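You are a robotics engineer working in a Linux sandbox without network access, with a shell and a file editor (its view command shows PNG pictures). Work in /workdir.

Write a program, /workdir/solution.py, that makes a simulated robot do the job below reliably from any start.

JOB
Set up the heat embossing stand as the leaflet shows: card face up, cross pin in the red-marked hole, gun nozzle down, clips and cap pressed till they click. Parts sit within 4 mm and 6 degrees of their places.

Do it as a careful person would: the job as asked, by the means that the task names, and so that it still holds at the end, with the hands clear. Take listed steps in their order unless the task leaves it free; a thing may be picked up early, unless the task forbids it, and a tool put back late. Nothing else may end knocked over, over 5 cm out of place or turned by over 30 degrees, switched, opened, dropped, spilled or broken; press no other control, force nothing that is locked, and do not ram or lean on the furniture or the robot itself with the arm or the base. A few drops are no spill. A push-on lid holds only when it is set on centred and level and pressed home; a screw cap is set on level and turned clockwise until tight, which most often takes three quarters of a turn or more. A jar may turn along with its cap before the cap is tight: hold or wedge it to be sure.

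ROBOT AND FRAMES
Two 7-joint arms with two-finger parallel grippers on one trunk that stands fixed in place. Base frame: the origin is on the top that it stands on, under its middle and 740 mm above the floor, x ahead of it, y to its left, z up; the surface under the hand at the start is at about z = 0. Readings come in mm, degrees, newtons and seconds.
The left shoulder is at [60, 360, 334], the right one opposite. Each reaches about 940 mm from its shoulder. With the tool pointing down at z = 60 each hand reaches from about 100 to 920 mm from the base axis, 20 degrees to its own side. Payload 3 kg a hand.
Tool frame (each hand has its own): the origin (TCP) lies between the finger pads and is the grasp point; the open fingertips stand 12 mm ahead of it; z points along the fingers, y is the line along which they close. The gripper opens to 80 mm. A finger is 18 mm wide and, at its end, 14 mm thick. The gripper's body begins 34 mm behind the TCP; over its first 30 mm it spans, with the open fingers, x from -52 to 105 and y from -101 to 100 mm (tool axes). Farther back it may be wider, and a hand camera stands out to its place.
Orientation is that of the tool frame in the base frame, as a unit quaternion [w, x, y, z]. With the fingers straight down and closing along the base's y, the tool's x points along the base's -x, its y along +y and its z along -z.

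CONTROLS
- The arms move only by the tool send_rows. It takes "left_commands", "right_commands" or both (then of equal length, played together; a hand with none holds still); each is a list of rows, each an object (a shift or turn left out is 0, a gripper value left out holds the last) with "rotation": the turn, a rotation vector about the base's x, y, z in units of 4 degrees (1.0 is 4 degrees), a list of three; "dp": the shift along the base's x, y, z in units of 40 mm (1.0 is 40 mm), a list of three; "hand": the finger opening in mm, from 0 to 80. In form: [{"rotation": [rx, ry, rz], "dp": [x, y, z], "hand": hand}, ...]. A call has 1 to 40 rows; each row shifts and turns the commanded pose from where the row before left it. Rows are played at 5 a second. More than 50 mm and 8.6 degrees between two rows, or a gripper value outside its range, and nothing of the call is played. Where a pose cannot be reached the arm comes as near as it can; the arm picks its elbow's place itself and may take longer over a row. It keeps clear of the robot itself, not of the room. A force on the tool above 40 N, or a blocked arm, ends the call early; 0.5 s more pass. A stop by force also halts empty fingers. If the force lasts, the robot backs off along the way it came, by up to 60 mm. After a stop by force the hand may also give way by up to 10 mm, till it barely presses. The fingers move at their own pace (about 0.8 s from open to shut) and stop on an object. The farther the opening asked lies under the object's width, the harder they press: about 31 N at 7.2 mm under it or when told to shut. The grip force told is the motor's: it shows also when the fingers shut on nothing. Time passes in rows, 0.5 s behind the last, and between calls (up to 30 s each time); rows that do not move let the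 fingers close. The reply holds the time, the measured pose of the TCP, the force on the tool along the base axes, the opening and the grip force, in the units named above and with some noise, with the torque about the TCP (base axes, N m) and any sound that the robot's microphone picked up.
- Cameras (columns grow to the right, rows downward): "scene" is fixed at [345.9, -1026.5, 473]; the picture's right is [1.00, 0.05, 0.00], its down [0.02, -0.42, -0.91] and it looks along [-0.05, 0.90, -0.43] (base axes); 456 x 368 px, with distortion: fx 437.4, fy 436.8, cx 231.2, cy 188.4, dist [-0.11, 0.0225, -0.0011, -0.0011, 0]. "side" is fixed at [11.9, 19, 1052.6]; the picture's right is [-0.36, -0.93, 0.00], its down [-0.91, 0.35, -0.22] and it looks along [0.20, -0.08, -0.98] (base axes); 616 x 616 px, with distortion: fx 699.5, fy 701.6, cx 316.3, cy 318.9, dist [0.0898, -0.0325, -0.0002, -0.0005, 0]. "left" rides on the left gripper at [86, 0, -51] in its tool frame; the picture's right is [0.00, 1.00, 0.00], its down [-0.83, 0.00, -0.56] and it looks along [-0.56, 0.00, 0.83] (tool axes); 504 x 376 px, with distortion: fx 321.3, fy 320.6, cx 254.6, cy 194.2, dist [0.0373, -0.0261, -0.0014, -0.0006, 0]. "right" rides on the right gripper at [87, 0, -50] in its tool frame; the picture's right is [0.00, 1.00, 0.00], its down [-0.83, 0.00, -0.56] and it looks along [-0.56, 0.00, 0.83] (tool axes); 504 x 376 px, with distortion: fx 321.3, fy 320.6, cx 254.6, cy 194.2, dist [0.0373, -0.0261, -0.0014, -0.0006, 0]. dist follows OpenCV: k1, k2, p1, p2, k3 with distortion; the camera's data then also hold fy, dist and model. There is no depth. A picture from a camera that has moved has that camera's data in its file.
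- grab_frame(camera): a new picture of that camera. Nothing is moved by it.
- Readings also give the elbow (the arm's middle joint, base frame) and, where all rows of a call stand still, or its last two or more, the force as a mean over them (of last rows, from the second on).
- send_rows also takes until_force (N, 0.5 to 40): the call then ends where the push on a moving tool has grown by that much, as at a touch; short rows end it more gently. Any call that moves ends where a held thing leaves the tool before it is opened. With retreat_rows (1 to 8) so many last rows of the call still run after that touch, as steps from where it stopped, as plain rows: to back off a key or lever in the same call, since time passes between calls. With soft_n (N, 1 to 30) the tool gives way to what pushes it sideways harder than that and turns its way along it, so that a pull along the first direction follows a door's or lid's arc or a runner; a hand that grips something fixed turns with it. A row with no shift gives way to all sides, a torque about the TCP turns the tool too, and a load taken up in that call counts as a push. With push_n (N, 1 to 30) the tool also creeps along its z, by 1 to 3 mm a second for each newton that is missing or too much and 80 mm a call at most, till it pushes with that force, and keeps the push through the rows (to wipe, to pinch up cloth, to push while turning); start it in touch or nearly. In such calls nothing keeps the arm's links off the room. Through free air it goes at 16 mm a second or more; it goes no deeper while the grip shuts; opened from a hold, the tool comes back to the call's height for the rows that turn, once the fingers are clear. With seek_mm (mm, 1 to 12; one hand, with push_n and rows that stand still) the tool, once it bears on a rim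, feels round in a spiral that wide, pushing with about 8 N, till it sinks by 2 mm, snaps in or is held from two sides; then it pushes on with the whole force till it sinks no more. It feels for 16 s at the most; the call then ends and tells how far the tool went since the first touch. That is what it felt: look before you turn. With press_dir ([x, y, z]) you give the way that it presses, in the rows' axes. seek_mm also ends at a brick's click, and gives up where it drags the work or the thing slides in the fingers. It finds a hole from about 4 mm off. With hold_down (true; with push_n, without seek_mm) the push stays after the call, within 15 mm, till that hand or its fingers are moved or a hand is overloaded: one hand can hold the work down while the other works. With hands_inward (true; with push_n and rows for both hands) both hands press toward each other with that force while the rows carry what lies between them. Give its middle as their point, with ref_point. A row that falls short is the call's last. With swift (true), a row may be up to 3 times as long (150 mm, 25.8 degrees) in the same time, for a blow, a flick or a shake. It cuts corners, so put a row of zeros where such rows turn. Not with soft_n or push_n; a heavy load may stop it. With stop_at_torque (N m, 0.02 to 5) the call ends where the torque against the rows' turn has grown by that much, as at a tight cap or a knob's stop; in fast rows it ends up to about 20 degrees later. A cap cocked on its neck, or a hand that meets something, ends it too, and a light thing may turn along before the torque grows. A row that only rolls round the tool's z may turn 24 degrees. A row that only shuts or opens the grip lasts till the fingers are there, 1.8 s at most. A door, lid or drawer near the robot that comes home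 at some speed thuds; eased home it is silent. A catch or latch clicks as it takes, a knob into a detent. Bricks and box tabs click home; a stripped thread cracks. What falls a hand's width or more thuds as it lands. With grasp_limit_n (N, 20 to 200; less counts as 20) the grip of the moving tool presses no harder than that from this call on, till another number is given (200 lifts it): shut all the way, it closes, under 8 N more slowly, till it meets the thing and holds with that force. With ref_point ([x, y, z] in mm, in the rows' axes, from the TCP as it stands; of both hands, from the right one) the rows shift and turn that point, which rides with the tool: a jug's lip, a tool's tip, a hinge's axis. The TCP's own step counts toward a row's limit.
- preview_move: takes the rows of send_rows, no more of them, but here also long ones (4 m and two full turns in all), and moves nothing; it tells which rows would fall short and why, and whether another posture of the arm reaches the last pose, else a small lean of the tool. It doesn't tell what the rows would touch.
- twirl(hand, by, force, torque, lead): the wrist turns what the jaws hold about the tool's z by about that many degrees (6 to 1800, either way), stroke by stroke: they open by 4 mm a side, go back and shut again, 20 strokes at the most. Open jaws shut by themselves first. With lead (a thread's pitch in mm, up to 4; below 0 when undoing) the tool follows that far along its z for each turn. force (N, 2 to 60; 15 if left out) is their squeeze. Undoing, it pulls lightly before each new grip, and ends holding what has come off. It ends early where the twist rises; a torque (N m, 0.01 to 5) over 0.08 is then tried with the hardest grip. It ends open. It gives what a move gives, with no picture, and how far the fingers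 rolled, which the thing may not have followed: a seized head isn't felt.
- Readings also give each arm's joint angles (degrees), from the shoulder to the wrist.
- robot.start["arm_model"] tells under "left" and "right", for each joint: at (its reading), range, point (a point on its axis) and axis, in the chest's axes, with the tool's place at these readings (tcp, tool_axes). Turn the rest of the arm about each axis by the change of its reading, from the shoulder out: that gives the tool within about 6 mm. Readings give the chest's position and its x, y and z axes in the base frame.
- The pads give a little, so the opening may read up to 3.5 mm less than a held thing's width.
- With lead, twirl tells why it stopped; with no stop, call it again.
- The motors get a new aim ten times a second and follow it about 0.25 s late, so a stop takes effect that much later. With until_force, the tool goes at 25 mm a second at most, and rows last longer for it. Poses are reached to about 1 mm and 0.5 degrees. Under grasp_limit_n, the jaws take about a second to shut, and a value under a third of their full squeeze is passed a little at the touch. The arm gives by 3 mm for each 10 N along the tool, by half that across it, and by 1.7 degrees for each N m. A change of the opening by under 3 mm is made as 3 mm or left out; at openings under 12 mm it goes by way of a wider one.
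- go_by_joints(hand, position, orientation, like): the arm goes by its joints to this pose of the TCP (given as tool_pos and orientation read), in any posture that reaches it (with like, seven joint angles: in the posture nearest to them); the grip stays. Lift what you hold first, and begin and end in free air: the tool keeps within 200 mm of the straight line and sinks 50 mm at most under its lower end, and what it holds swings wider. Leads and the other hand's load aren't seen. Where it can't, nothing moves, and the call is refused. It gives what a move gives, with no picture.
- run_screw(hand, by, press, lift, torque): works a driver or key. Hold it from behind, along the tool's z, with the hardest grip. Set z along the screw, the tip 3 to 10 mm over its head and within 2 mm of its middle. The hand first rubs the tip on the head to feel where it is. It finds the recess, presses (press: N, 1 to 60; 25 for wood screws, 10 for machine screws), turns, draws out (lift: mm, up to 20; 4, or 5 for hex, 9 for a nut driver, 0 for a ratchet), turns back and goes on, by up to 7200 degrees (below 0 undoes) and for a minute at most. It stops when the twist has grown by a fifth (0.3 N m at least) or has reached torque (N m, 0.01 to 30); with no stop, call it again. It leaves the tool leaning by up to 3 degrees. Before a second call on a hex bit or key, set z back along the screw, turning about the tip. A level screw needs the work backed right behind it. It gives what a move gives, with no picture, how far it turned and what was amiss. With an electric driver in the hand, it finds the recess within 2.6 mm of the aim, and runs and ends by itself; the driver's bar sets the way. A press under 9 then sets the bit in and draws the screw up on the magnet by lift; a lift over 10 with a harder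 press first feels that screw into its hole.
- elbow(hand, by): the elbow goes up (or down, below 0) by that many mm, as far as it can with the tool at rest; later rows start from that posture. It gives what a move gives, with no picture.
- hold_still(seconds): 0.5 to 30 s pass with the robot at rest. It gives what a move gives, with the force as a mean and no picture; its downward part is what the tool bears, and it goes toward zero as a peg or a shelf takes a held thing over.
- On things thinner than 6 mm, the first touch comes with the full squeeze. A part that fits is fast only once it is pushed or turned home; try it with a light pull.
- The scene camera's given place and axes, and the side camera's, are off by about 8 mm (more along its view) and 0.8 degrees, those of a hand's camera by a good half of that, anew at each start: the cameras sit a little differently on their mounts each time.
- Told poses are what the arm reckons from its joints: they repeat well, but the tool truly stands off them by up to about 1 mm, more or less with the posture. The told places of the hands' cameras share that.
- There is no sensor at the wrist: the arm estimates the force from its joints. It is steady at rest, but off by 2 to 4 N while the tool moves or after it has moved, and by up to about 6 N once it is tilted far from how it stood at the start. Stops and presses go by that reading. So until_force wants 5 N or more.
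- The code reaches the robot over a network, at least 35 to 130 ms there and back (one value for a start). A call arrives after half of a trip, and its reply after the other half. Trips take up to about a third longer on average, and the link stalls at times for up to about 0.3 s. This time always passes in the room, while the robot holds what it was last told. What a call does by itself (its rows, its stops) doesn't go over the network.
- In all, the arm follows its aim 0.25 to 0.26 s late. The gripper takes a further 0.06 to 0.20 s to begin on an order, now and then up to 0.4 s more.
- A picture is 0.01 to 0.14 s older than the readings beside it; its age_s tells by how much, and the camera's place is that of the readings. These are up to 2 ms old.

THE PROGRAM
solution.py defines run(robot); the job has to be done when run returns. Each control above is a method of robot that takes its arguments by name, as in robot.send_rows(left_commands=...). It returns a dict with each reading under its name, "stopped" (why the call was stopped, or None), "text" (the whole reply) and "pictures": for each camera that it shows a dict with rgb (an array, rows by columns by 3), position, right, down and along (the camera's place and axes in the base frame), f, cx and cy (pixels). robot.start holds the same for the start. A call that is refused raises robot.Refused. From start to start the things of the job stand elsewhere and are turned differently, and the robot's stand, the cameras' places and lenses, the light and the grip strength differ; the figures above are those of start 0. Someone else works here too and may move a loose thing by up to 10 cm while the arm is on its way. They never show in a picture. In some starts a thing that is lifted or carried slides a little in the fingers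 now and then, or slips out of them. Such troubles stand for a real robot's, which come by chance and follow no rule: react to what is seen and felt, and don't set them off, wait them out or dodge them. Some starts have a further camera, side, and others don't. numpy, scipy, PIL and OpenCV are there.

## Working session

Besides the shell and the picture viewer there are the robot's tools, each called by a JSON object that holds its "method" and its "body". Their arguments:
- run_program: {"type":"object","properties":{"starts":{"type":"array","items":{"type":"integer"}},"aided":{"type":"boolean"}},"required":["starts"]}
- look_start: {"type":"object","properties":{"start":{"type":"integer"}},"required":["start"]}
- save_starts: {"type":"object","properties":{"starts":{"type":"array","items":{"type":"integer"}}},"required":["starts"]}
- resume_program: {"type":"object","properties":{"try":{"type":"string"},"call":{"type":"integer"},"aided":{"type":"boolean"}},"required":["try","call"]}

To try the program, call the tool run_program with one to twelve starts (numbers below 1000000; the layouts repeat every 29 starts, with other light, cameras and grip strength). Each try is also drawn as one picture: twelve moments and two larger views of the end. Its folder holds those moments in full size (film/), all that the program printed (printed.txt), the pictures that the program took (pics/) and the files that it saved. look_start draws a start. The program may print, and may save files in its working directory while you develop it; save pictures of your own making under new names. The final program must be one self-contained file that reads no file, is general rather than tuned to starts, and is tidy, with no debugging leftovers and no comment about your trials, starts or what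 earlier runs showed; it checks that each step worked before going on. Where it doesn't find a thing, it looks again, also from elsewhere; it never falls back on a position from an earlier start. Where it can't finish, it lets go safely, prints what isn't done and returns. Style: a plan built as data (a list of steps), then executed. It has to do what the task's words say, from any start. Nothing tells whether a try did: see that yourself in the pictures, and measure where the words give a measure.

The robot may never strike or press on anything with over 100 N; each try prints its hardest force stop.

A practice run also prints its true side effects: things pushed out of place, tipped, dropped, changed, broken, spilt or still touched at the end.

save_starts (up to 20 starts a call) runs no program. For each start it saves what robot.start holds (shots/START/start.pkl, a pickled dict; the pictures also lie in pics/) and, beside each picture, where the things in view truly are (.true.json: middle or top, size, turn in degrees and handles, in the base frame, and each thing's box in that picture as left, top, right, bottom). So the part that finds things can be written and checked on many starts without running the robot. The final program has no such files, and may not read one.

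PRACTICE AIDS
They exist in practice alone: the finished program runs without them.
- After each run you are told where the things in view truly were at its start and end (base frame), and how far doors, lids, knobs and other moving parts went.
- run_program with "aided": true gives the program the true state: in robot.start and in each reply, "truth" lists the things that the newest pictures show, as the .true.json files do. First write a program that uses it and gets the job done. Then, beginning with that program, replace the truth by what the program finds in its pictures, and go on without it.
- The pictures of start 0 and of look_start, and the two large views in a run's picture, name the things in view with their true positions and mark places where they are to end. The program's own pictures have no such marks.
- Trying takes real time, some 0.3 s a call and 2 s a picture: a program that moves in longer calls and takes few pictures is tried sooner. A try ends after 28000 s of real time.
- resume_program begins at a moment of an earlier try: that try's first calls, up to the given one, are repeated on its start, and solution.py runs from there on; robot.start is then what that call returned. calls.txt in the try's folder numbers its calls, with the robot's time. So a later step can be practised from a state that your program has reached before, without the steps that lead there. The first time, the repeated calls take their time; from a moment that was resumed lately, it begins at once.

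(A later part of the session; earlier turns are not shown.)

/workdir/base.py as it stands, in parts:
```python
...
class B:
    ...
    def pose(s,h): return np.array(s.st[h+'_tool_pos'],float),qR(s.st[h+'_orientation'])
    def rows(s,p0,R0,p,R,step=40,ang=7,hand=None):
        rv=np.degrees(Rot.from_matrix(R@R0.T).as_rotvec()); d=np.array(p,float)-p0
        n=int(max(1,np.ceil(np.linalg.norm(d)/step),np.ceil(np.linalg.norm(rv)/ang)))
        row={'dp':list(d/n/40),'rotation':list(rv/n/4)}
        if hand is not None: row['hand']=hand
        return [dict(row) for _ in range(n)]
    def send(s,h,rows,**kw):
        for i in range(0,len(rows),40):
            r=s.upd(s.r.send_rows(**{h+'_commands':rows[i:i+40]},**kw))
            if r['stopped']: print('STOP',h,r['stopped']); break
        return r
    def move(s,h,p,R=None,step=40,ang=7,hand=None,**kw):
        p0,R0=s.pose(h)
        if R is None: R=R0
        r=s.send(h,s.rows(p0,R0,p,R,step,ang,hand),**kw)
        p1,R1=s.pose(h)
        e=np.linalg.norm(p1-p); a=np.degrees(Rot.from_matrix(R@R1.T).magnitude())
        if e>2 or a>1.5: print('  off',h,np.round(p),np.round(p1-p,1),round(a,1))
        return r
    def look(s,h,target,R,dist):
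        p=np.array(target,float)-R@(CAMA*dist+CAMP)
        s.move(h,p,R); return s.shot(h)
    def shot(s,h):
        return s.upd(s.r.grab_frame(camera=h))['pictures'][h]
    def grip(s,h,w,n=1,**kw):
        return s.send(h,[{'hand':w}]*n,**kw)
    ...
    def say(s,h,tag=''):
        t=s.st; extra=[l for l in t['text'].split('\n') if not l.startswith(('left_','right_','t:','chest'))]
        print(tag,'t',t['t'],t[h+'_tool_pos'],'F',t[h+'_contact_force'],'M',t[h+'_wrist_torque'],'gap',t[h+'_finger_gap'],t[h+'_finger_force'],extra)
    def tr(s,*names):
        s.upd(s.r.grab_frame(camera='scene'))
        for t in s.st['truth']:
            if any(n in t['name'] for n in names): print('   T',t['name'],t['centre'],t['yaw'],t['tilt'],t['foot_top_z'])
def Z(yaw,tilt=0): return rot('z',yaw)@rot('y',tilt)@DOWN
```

View /workdir/v/a.png

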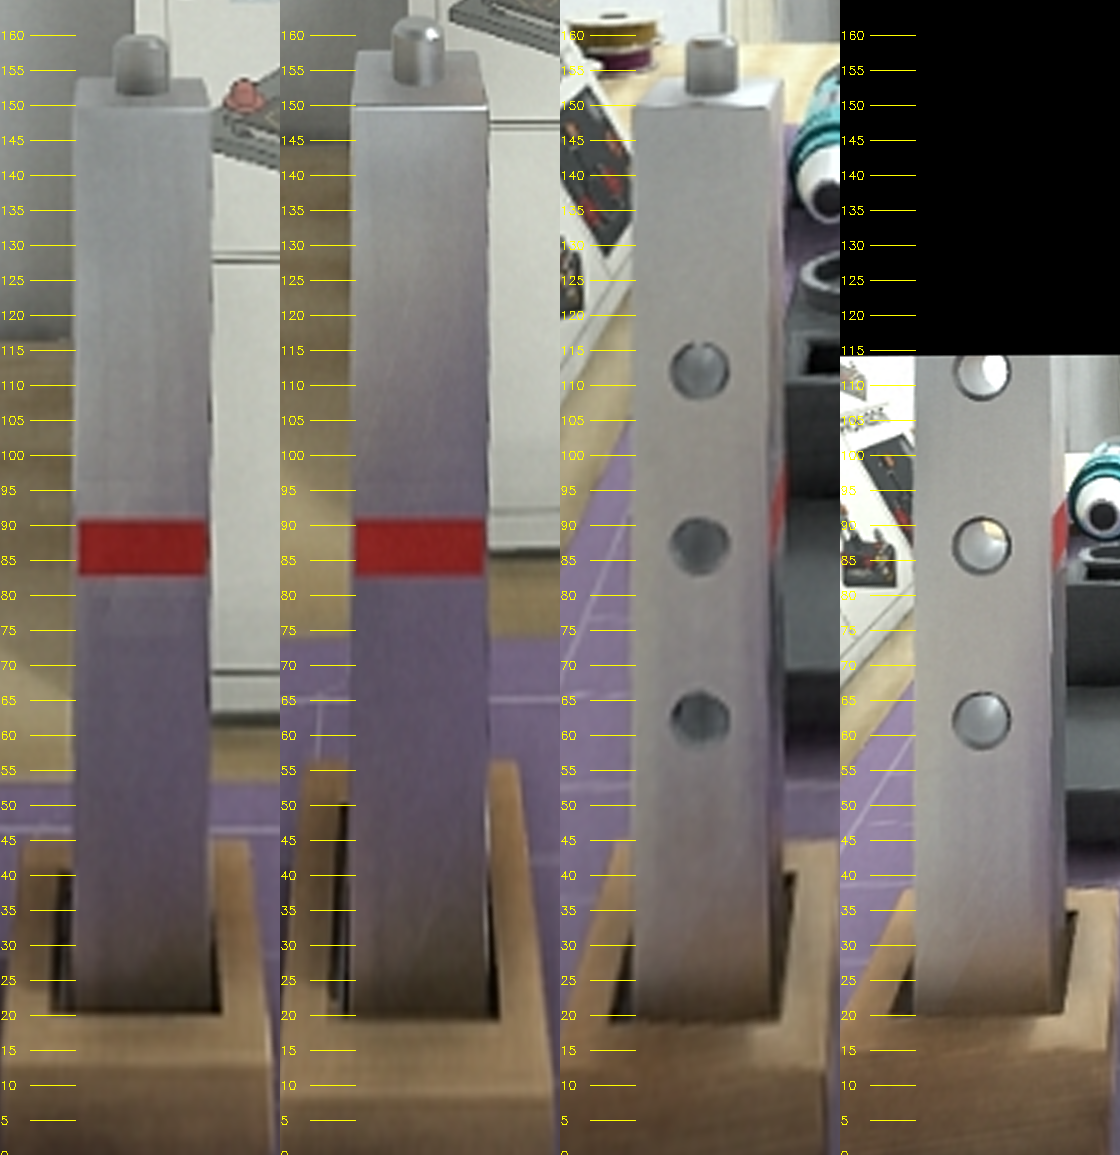

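```bash
cd /workdir; python3 - <<'E'
s=open('base.py').read()
s=s.replace("    def look(s","""    def fine(s,h,p,R=None,tol=0.25,**kw):
        if R is None: R=s.pose(h)[1]
        s.move(h,p,R,**kw); log=[]
        for i in range(4):
            p1,R1=s.pose(h); e=p1-p; a=np.degrees(Rot.from_matrix(R@R1.T).magnitude()); log.append((np.round(e,1).tolist(),round(float(a),2)))
            if np.linalg.norm(e)<tol and a<0.2 or i==3: break
            s.send(h,s.rows(p1,R1,p,R)+[{}]*2)
        print('   fine',log)
    def look(s""").replace("'t:','chest'))","'t:','chest',h+' joints'))").replace("if r['stopped']: print('STOP',h,r['stopped']); break","if r['stopped']: print('STOP',h,r['stopped'][:70]); break")
open('base.py','w').write(s)
E
cat base.py > solution.py; cat >> solution.py <<'E'
def run(robot):
    b=B(robot)
    B0=np.array([430,-100,0.])
    h='left'
    b.move(h,[400,0,220]); b.fine(h,[400,250,260],Z(0))
    h='right'
    for C,P in (([235,-192,9],[0,-86,0]),([225,-139,9],[-50,-86,0])):
        C=np.array(C,float); P=B0+P+[0,0,23]
        b.move(h,C+[0,0,150],Z(20),hand=55); b.fine(h,C+[0,0,65],Z(20)); b.shot(h); b.fine(h,C+[0,0,35],step=10)
        b.grip(h,0,grasp_limit_n=40); b.say(h,'grip pot')
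        b.move(h,C+[0,0,120]); b.move(h,P+[0,0,100],Z(0)); b.fine(h,P+[0,0,50],Z(0)); b.shot(h); b.tr('pot')
        b.move(h,P+[0,0,32],step=1,until_force=6); b.say(h,'touch'); b.tr('pot')
        b.grip(h,45,3); b.fine(h,P+[0,0,120]); b.tr('pot')
    b.move(h,[400,-350,250],Z(0))
    h='left'
    C=np.array([490,85,9.]); P=B0+[48,35,23]
    b.move(h,C+[0,0,230],Z(0),hand=50); b.fine(h,C+[0,0,190],Z(0)); b.shot(h); b.fine(h,C+[0,0,138],step=10)
    b.grip(h,0,grasp_limit_n=60); b.say(h,'grip col')
    b.move(h,C+[0,0,200],step=15); b.say(h,'up'); b.fine(h,P+[0,0,138+40],Z(0)); b.shot(h); b.tr('square')
    b.move(h,P+[0,0,130],step=1.5,until_force=8); b.say(h,'touch'); b.tr('square'); b.shot(h)
    b.grip(h,45,3); b.fine(h,P+[0,0,220]); b.tr('square','base'); b.shot(h)
    b.move(h,[400,250,280],Z(0))
    h='right'
    C=np.array([406,-288-28+8-2.5,25.5]); R=Z(-90,40)
    b.move(h,C+[0,0,150],R,hand=45); b.say(h,str(b.st[h+'_joint angles'])); b.fine(h,C+[0,0,30],R); b.shot(h); b.fine(h,C,R,step=8)
    b.grip(h,0,grasp_limit_n=100); b.say(h,'grip pin'); b.shot(h)
    b.move(h,C+[0,0,100]); b.shot(h); b.tr('pin')
    P=B0+[48,35-17.3-8-2.5,23+87+7.5]
    b.fine(h,P+[0,-42,0],R); b.say(h,str(b.st[h+'_joint angles'])); b.shot(h); b.tr('pin','square')
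    b.move(h,P,R,step=1.5,until_force=6); b.say(h,'in'); b.shot(h); b.tr('pin','square')
E
```

```text
(no output)
```

{"method": "resume_program", "body": {"try": "runs/007_start1", "call": 68, "aided": true}}

```text
start 1: the program ran to its end; ended at 214 s after 110 calls; force stops 6, the hardest at 52 N; side effects: stand pin is still touched; picture: runs/008_start1/film.png
truly, at the start (base frame, mm): gold powder pot middle [225.0, -139.0, 28.0], turned -62.0 degrees; copper powder pot middle [235.0, -192.0, 28.0], turned -88.0 degrees; silver powder pot middle [164.0, -110.0, 19.0], turned 80.0 degrees; white tile middle [549.0, 155.0, 13.0], turned 175.0 degrees; powdered card middle [380.0, 205.0, 20.0], turned -90.0 degrees; square column middle [490.0, 85.0, 88.0], turned -90.0 degrees; cross pin middle [406.0, -288.0, 18.0], turned 152.0 degrees; holder arm middle [372.0, 95.0, 25.0], turned -90.0 degrees; cordless heat gun middle [496.0, -360.0, 32.0], turned -180.0 degrees; red clip middle [184.0, 184.0, 9.0], turned 178.0 degrees; red clip middle [306.0, 264.0, 18.0], turned 46.0 degrees; column cap middle [251.0, 53.0, 17.0], turned 21.0 degrees; heat stand leaflet middle [676.0, -145.0, 133.0], turned -89.0 degrees; napkin middle [431.0, 461.0, 27.0], its own corners [[329.0, 567.0, 45.0], [367.0, 430.0, 0.0], [522.0, 366.0, 8.0], [581.0, 447.0, 15.0]], 23% lying open; stand base middle [430.0, -100.0, 31.0], turned -90.0 degrees; purple project board middle [385.0, -100.0, 16.0], turned -90.0 degrees
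truly, at the end (base frame, mm): gold powder pot middle [379.0, -186.0, 42.0], turned -81.0 degrees; copper powder pot middle [235.0, -193.0, 28.0], turned -87.0 degrees; silver powder pot middle [164.0, -110.0, 19.0], turned 80.0 degrees; white tile middle [403.0, -65.0, 30.0], turned 89.0 degrees; powdered card middle [402.0, -65.0, 35.0], turned -90.0 degrees; square column middle [478.0, -63.0, 102.0], turned -90.0 degrees; cross pin middle [476.0, -101.0, 105.0], turned 173.0 degrees; holder arm middle [372.0, 95.0, 25.0], turned -90.0 degrees; cordless heat gun middle [496.0, -360.0, 32.0], turned -180.0 degrees; red clip middle [184.0, 184.0, 9.0], turned 178.0 degrees; red clip middle [402.0, -118.0, 44.0], turned 76.0 degrees; column cap middle [251.0, 53.0, 17.0], turned 21.0 degrees; stand base middle [430.0, -100.0, 31.0], turned -90.0 degrees; purple project board middle [385.0, -100.0, 16.0], turned -90.0 degrees; heat stand leaflet middle [676.0, -145.0, 133.0], turned -89.0 degrees; napkin middle [431.0, 461.0, 27.0], its own corners [[329.0, 567.0, 45.0], [367.0, 430.0, 0.0], [522.0, 366.0, 8.0], [581.0, 447.0, 15.0]], 23% lying open
 stopped in row 30 (left hand): the force on the tool changed by as muc
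  off left [478. -65. 153.] [ 0.1 -0.4  8. ] 0.1
touch t 178.9 [478.1, -65.4, 161.0] F [2.2, -0.6, 0.0] M [0.28, 0.41, 0.33] gap 19.9 36.5 ['stops so far: 4, the hardest at 52 N', "stopped in row 30 (left hand): the force on the tool changed by as much as was asked; the commanded pose now lies on the row's line, as far along as the tool got"]
   T square column [478.0, -65.0, 102.0] -90.0 0 [23.0, 181.0]
   fine [([0.1, 0.5, 0.4], 0.16), ([0.3, -0.4, 0.1], 0.0), ([0.3, -0.4, 0.1], 0.0), ([-0.3, 1.1, -1.1], 0.0)]
   T square column [478.0, -65.0, 102.0] -90.0 0 [23.0, 181.0]
   T stand base [430.0, -100.0, 31.0] -90.0 0 [9.0, 53.0]
[-80.0, -35.8, 72.8, 156.9, 74.6, 80.7, 29.5] t 192.0 [406.8, -310.8, 175.5] F [-2.2, -3.3, 1.3] M [-0.05, -0.21, -0.15] gap 44.4 0.0 ['stops so far: 4, the hardest at 52 N']
   fine [([0.5, 0.5, 0.4], 0.27), ([-0.1, 0.4, -0.2], 0.18), ([-0.6, -0.8, 0.0], 0.33), ([-0.3, 0.3, 0.1], 0.26)]
  off right [ 406. -310.   26.] [ 2.3 -1.6  6.4] 4.0
STOP right stopped in row 2 (right hand): the force on the tool passed its limit 
STOP right stopped in row 2 (right hand): the force on the tool passed its limit 
   fine [([2.3, -1.6, 6.4], 3.97), ([3.0, -2.2, 5.6], 4.49), ([2.1, -1.4, 7.8], 3.11), ([2.0, -1.8, 7.3], 3.54)]
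grip pin t 203.5 [407.2, -312.4, 33.7] F [-4.7, -2.8, 5.0] M [-0.11, -0.13, -0.09] gap 16.1 37.2 ['stops so far: 6, the hardest at 52 N']
   T cross pin [406.0, -285.0, 112.0] 176.0 93 [99.0, 125.0]
   fine [([0.3, 0.4, 0.6], 0.29), ([-0.3, 0.1, 0.4], 0.41), ([0.5, -0.4, -0.6], 0.41), ([-0.2, -0.2, 0.2], 0.41)]
[-89.9, -32.6, 109.4, 142.0, 94.1, 64.8, 40.2] t 210.7 [477.8, -135.0, 117.7] F [-1.5, -2.0, -1.9] M [0.18, -0.16, -0.06] gap 15.8 36.9 ['stops so far: 6, the hardest at 52 N']
   T square column [478.0, -65.0, 102.0] -90.0 0 [23.0, 181.0]
   T cross pin [476.0, -111.0, 105.0] 174.0 94 [91.0, 119.0]
STOP right stopped in row 9 (right hand): the force on the tool changed by as muc
  off right [478. -93. 118.] [ -0.3 -32.5  -0.3] 0.4
in t 213.5 [477.7, -125.3, 117.2] F [-0.5, -5.3, -0.4] M [0.21, -0.3, -0.19] gap 15.8 37.4 ['stops so far: 6, the hardest at 52 N', "stopped in row 9 (right hand): the force on the tool changed by as much as was asked; the commanded pose now lies on the row's line, as far along as the tool got"]
   T square column [478.0, -63.0, 102.0] -90.0 2 [23.0, 182.0]
   T cross pin [476.0, -101.0, 105.0] 173.0 94 [91.0, 119.0]
```

```bash
cd /workdir; head -48 runs/008_start1/printed.txt | cut -c1-260; ls runs/008_start1/film
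```

```text
   fine [([-0.4, 0.2, -0.4], 0.26), ([0.9, -0.7, -0.3], 0.38), ([-0.1, 0.1, 0.8], 0.53), ([-0.1, -0.2, -0.4], 0.5)]
  off right [ 235. -192.  159.] [ 38.5 -44.9  31.6] 4.3
  off right [ 235. -192.   74.] [ 37.2 -39.3 107.5] 4.3
   fine [([37.2, -39.3, 107.5], 4.28), ([35.8, -35.0, 99.3], 3.71), ([35.0, -32.6, 94.5], 3.8), ([33.6, -27.5, 84.7], 3.38)]
  off right [ 235. -192.   44.] [ 32.2 -24.7 106. ] 0.6
   fine [([32.2, -24.7, 106.0], 0.57), ([30.3, -21.5, 96.7], 0.72), ([28.7, -18.2, 86.4], 0.72), ([26.5, -14.8, 75.4], 0.72)]
grip pot t 103.9 [261.7, -206.7, 119.5] F [1.3, -2.1, 0.1] M [0.05, 0.08, 0.03] gap 0.0 26.9 []
  off right [ 235. -192.  129.] [ 22.6 -11.7  -8. ] 0.0
  off right [ 430. -186.  123.] [-128.9  -13.2   -1. ] 12.8
   fine [([-0.1, -1.0, 0.0], 0.28), ([-0.7, 0.7, -0.3], 0.43), ([0.2, 0.5, -0.2], 0.43), ([-0.2, -0.5, 0.6], 0.41)]
   T gold powder pot [225.0, -139.0, 28.0] -62.0 0 [9.0, 47.0]
   T copper powder pot [235.0, -192.0, 28.0] -88.0 0 [9.0, 47.0]
   T silver powder pot [164.0, -110.0, 19.0] 80.0 0 [0.0, 38.0]
touch t 116.9 [430.5, -186.1, 54.6] F [-1.6, -1.2, 3.0] M [0.03, -0.15, 0.04] gap 0.0 26.4 []
   T gold powder pot [225.0, -139.0, 28.0] -62.0 0 [9.0, 47.0]
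   T copper powder pot [235.0, -192.0, 28.0] -88.0 0 [9.0, 47.0]
   T silver powder pot [164.0, -110.0, 19.0] 80.0 0 [0.0, 38.0]
   fine [([-0.8, -1.0, 0.0], 0.0), ([0.5, 0.6, 0.0], 0.0), ([0.1, -0.1, -0.2], 0.0)]
   T gold powder pot [225.0, -139.0, 28.0] -62.0 0 [9.0, 47.0]
   T copper powder pot [235.0, -192.0, 28.0] -88.0 0 [9.0, 47.0]
   T silver powder pot [164.0, -110.0, 19.0] 80.0 0 [0.0, 38.0]
   fine [([0.0, 0.2, 0.3], 0.15), ([-0.1, 0.3, 0.2], 0.32), ([0.4, 0.0, 0.2], 0.2), ([0.4, 0.0, 0.2], 0.2)]
STOP right stopped in row 4 (right hand): the force on the tool passed its limit 
  off right [ 225. -139.   44.] [ 0.9  0.  13.4] 2.6
STOP right stopped in row 2 (right hand): the force on the tool passed its limit 
STOP right stopped in row 2 (right hand): the force on the tool passed its limit 
STOP right stopped in row 2 (right hand): the force on the tool passed its limit 
   fine [([0.9, 0.0, 13.4], 2.56), ([1.3, -0.2, 14.1], 2.54), ([1.7, 0.0, 13.7], 2.17), ([1.3, 0.0, 13.6], 2.23)]
grip pot t 136.0 [225.8, -138.9, 57.9] F [-1.5, -2.0, -1.0] M [0.22, -0.26, -0.2] gap 32.4 37.3 ['stops so far: 4, the hardest at 52 N']
   fine [([-0.1, 0.3, 0.3], 0.38), ([0.1, 0.1, 0.2], 0.11)]
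   T gold powder pot [379.0, -186.0, 44.0] -81.0 1 [25.0, 64.0]
   T copper powder pot [235.0, -193.0, 28.0] -87.0 0 [9.0, 47.0]
   T silver powder pot [164.0, -110.0, 19.0] 80.0 0 [0.0, 38.0]
STOP right stopped in row 5 (right hand): the force on the tool changed by as muc
  off right [ 380. -186.   55.] [ 0.4  0.2 16.1] 0.1
touch t 143.1 [380.4, -185.8, 71.1] F [0.6, -1.3, 2.7] M [0.14, -0.03, -0.15] gap 32.4 36.6 ['stops so far: 4, the hardest at 52 N', "stopped in row 5 (right hand): the force on the tool changed by as much as was asked; the commanded pose now lies on the row's
   T gold powder pot [379.0, -186.0, 42.0] -81.0 1 [23.0, 62.0]
   T copper powder pot [235.0, -193.0, 28.0] -87.0 0 [9.0, 47.0]
   T silver powder pot [164.0, -110.0, 19.0] 80.0 0 [0.0, 38.0]
   fine [([-0.9, 0.2, 0.2], 0.16), ([0.4, -0.3, 0.1], 0.0), ([-0.3, 0.0, -0.1], 0.0), ([0.6, 0.0, 0.0], 0.0)]
   T gold powder pot [379.0, -186.0, 42.0] -81.0 0 [23.0, 61.0]
   T copper powder pot [235.0, -193.0, 28.0] -87.0 0 [9.0, 47.0]
   T silver powder pot [164.0, -110.0, 19.0] 80.0 0 [0.0, 38.0]
   fine [([0.4, -0.4, -0.3], 0.32), ([-0.5, 0.0, -0.2], 0.32), ([0.8, 0.3, -0.3], 0.23), ([-0.6, 0.1, 0.8], 0.23)]
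   fine [([-0.1, 0.4, -0.8], 0.0), ([0.3, -0.9, 0.3], 0.0), ([-0.1, 0.3, 0.0], 0.0), ([-0.1, 0.4, 0.0], 0.0)]
grip col t 164.8 [489.9, 85.3, 147.0] F [1.0, 2.3, -0.9] M [-0.22, 0.17, -0.01] gap 19.9 36.4 ['stops so far: 4, the hardest at 52 N']
up t 166.5 [489.5, 84.8, 209.0] F [2.1, 0.7, -2.6] M [-0.12, 0.29, -0.04] gap 19.9 36.6 ['stops so far: 4, the hardest at 52 N']
   fine [([0.0, -0.7, 0.3], 0.34), ([0.6, 0.3, -0.4], 0.34), ([-0.5, -0.2, 0.1], 0.36), ([0.3, 0.5, 0.0], 0.49)]
00_0s.png
01_18s.png
02_43s.png
03_60s.png
04_78s.png
05_95s.png
06_112s.png
07_137s.png
08_150s.png
09_172s.png
10_205s.png
11_214s.png
```

View /workdir/runs/008_start1/film.png

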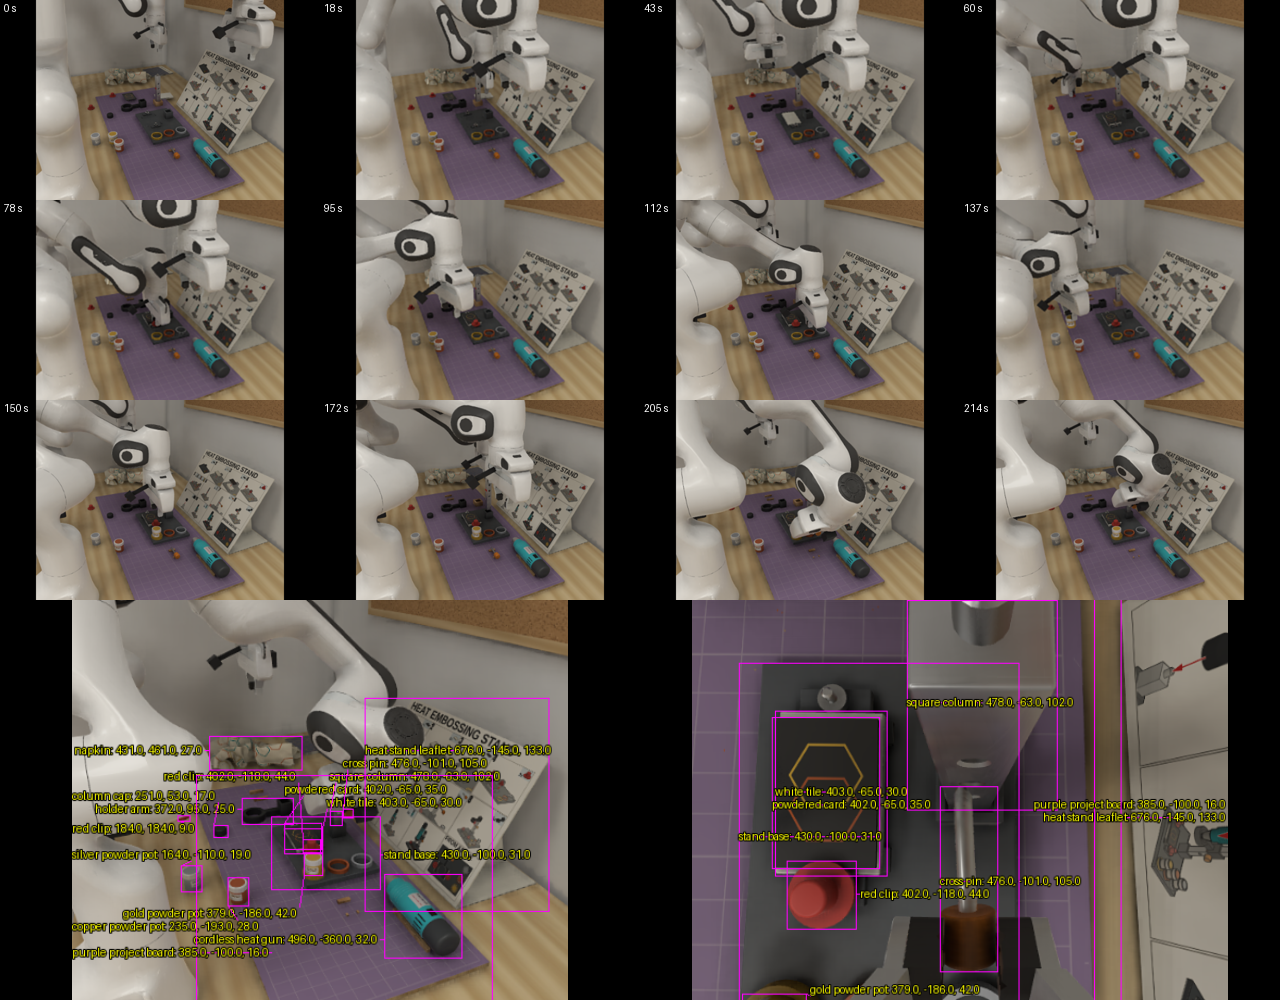

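```bash
cd /workdir; ls; cat base.py; cat geo.py; ls runs
```

```text
base.py
geo.py
meas.py
mont.py
pics
runs
s1.py
s2.py
s3.py
shape.py
shots
solution.py
start0
tab.py
v
import numpy as np, cv2, json, pickle
from scipy.spatial.transform import Rotation as Rot
def qR(q): return Rot.from_quat([q[1],q[2],q[3],q[0]]).as_matrix()
def Rq(R):
    q=Rot.from_matrix(R).as_quat(); return [float(q[3]),float(q[0]),float(q[1]),float(q[2])]
def rot(ax,deg):
    ax={'x':[1,0,0],'y':[0,1,0],'z':[0,0,1]}[ax] if isinstance(ax,str) else ax
    ax=np.array(ax,float); return Rot.from_rotvec(ax/np.linalg.norm(ax)*np.radians(deg)).as_matrix()
DOWN=np.diag([-1.,1,-1])
CAMP=np.array([86.5,0,-50.5]); CAMA=np.array([-0.564,0,0.826])
class B:
    def __init__(s,robot):
        s.r=robot; s.st=dict(robot.start)
    def upd(s,r):
        s.st.update(r); return r
    def pose(s,h): return np.array(s.st[h+'_tool_pos'],float),qR(s.st[h+'_orientation'])
    def rows(s,p0,R0,p,R,step=40,ang=7,hand=None):
        rv=np.degrees(Rot.from_matrix(R@R0.T).as_rotvec()); d=np.array(p,float)-p0
        n=int(max(1,np.ceil(np.linalg.norm(d)/step),np.ceil(np.linalg.norm(rv)/ang)))
        row={'dp':list(d/n/40),'rotation':list(rv/n/4)}
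        if hand is not None: row['hand']=hand
        return [dict(row) for _ in range(n)]
    def send(s,h,rows,**kw):
        for i in range(0,len(rows),40):
            r=s.upd(s.r.send_rows(**{h+'_commands':rows[i:i+40]},**kw))
            if r['stopped']: print('STOP',h,r['stopped'][:70]); break
        return r
    def move(s,h,p,R=None,step=40,ang=7,hand=None,**kw):
        p0,R0=s.pose(h)
        if R is None: R=R0
        r=s.send(h,s.rows(p0,R0,p,R,step,ang,hand),**kw)
        p1,R1=s.pose(h)
        e=np.linalg.norm(p1-p); a=np.degrees(Rot.from_matrix(R@R1.T).magnitude())
        if e>2 or a>1.5: print('  off',h,np.round(p),np.round(p1-p,1),round(a,1))
        return r
    def fine(s,h,p,R=None,tol=0.25,**kw):
        if R is None: R=s.pose(h)[1]
        s.move(h,p,R,**kw); log=[]
        for i in range(4):
            p1,R1=s.pose(h); e=p1-p; a=np.degrees(Rot.from_matrix(R@R1.T).magnitude()); log.append((np.round(e,1).tolist(),round(float(a),2)))
            if np.linalg.norm(e)<tol and a<0.2 or i==3: break
            s.send(h,s.rows(p1,R1,p,R)+[{}]*2)
        print('   fine',log)
    def look(s,h,target,R,dist):
        p=np.array(target,float)-R@(CAMA*dist+CAMP)
        s.move(h,p,R); return s.shot(h)
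    def shot(s,h):
        return s.upd(s.r.grab_frame(camera=h))['pictures'][h]
    def grip(s,h,w,n=1,**kw):
        return s.send(h,[{'hand':w}]*n,**kw)
    def truth(s,name):
        return [t for t in s.st['truth'] if t['name']==name]
    def say(s,h,tag=''):
        t=s.st; extra=[l for l in t['text'].split('\n') if not l.startswith(('left_','right_','t:','chest',h+' joints'))]
        print(tag,'t',t['t'],t[h+'_tool_pos'],'F',t[h+'_contact_force'],'M',t[h+'_wrist_torque'],'gap',t[h+'_finger_gap'],t[h+'_finger_force'],extra)
    def tr(s,*names):
        s.upd(s.r.grab_frame(camera='scene'))
        for t in s.st['truth']:
            if any(n in t['name'] for n in names): print('   T',t['name'],t['centre'],t['yaw'],t['tilt'],t['foot_top_z'])
def Z(yaw,tilt=0): return rot('z',yaw)@rot('y',tilt)@DOWN
import numpy as np, cv2
from scipy.spatial.transform import Rotation as Rot
UP=np.array([0,0,1.])
def unit(v): return v/np.maximum(np.linalg.norm(v,axis=-1,keepdims=True),1e-9)
class Solid:
    def __init__(s,rnd,x,y,z0,z1,a,b,hole=0,bevel=0,show='tbs',n=None):
        s.round=rnd; s.c=np.array([x,y,0.]); s.z0=z0; s.z1=z1; s.a=a/2; s.b=b/2; s.hole=hole/2; s.bevel=bevel; s.show=show; s.n=n
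    def across(s,o,d,a,b):
        if s.round:
            A=(d[:,:2]**2).sum(1)+1e-12; B=(o[:,:2]*d[:,:2]).sum(1); D=B*B-A*((o[:,:2]**2).sum(1)-min(a,b)**2)
            q=np.sqrt(np.maximum(D,0)); return (-B-q)/A,(-B+q)/A
        t0=(-np.array([a,b])-o[:,:2])/d[:,:2]; t1=(np.array([a,b])-o[:,:2])/d[:,:2]
        return np.minimum(t0,t1).max(1),np.maximum(t0,t1).min(1)
    def blocks(s,o,d,shrink=0.2):
        o=o-s.c; d=np.where(abs(d)<1e-9,1e-9,d); e=shrink+0.35*s.bevel
        ta=(s.z0+e-o[:,2])/d[:,2]; tb=(s.z1-e-o[:,2])/d[:,2]
        t0,t1=s.across(o,d,s.a-e,s.b-e)
        t0=np.maximum(np.maximum(t0,np.minimum(ta,tb)),0); t1=np.minimum(np.minimum(t1,np.maximum(ta,tb)),1)
        hit=t1>t0
        if s.hole:
            h0,h1=s.across(o,d,s.hole+shrink,s.hole+shrink); hit&=~((h0<=t0)&(h1>=t1))
        return hit
    def outline(s,a,b,z):
        n=s.n or 32
        if s.round:
            t=np.arange(n)*2*np.pi/n; N=np.c_[np.cos(t),np.sin(t),0*t]; return s.c+a*N+z*UP,N
        k=np.linspace(-.8,.8,n//4); o=np.ones_like(k)
        P=np.vstack([np.c_[a*o,b*k],np.c_[-a*o,b*k],np.c_[a*k,b*o],np.c_[a*k,-b*o]])
        N=np.repeat([[1.,0,0],[-1,0,0],[0,1,0],[0,-1,0]],len(k),0)
        return s.c+np.c_[P,np.full(len(P),z)],N
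    def edges(s,eye):
        out=[]
        for key,z,r,up in (('t',s.z1,s.b,1),('b',s.z0,s.a,-1)):
            if key in s.show:
                P,N=s.outline(*((r,r) if s.round else (s.a,s.b)),z); out.append((P,N,np.tile(up*UP,(len(P),1)),s.bevel))
                if s.hole:
                    P,N=s.outline(s.hole,s.hole,z); out.append((P,-N,np.tile(up*UP,(len(P),1)),0))
        res=[]
        for P,A,B,bv in out:
            T=np.cross(A,B); ray=eye-P
            rim=((A*ray).sum(1)>0)!=((B*ray).sum(1)>0)
            if bv:
                m=unit(np.cross(T,ray)); m*=np.sign((m*(A+B)).sum(1))[:,None]
                P=P+bv*(np.where(rim[:,None],m,unit(A+B))-A-B)
            res.append((P,T,rim|(bv<1)))
        if 's' in s.show:
            k=np.linspace(.15,.85,6)[:,None]; z=(s.z0+k*(s.z1-s.z0))*UP
            if s.round:
                e=eye-s.c; slope=(s.b-s.a)/(s.z1-s.z0); r=s.a+slope*(e[2]-s.z0)
                h=np.arccos(np.clip(r/np.hypot(e[0],e[1]),-1,1))
                for t in np.arctan2(e[1],e[0])+np.array([h,-h]):
                    N=np.array([np.cos(t),np.sin(t),0])
                    res.append((s.c+z+(s.a+k*(s.b-s.a))*N,np.tile(unit(UP+slope*N),(6,1)),np.full(6,0.05<h<3.1)))
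            else:
                for sx in (-1,1):
                    for sy in (-1,1):
                        res.append((s.c+z+[sx*s.a,sy*s.b,0],np.tile(UP,(6,1)),np.full(6,True)))
        return [np.concatenate(x) for x in zip(*res)]
def box(x,y,z0,z1,a,b,**k): return Solid(False,x,y,z0,z1,a,b,**k)
def tube(x,y,z0,z1,a,b=None,**k): return Solid(True,x,y,z0,z1,a,b or a,**k)
def sample(solids,eye):
    P,T,ok=[np.concatenate(x) for x in zip(*[s.edges(eye) for s in solids if s.show])]
    for s in solids: ok&=~s.blocks(P,eye-P)
    return P,T,ok
def search(img,uv,n,R):
    k=np.arange(-R-2,R+2.01,0.5); t=n[:,::-1]*[1,-1]
    prof=0
    for o in (-1.5,0,1.5):
        q=(uv[:,None]+k[None,:,None]*n[:,None]+o*t[:,None]).astype(np.float32)
        prof=prof+cv2.remap(img,q[...,0],q[...,1],cv2.INTER_CUBIC,borderMode=cv2.BORDER_REPLICATE)/3
    g=np.linalg.norm(prof[:,6:]+prof[:,5:-1]+prof[:,4:-2]-prof[:,2:-4]-prof[:,1:-5]-prof[:,:-6],axis=2)/3; k=k[3:-3]
    peak=(g[:,1:-1]>=g[:,2:])&(g[:,1:-1]>=g[:,:-2])
    i=np.argmax(peak*g[:,1:-1]*np.exp(-.5*(k[1:-1]/(0.7*R))**2),1)+1; r=np.arange(len(g))
    a,b,c=g[r,i-1],g[r,i],g[r,i+1]
    return k[i]+np.clip(0.25*(a-c)/np.minimum(a-2*b+c,-1e-6),-.25,.25), b*peak[r,i-1]
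002_start1
004_start0
005_start0
006_start1
007_start1
008_start1
```

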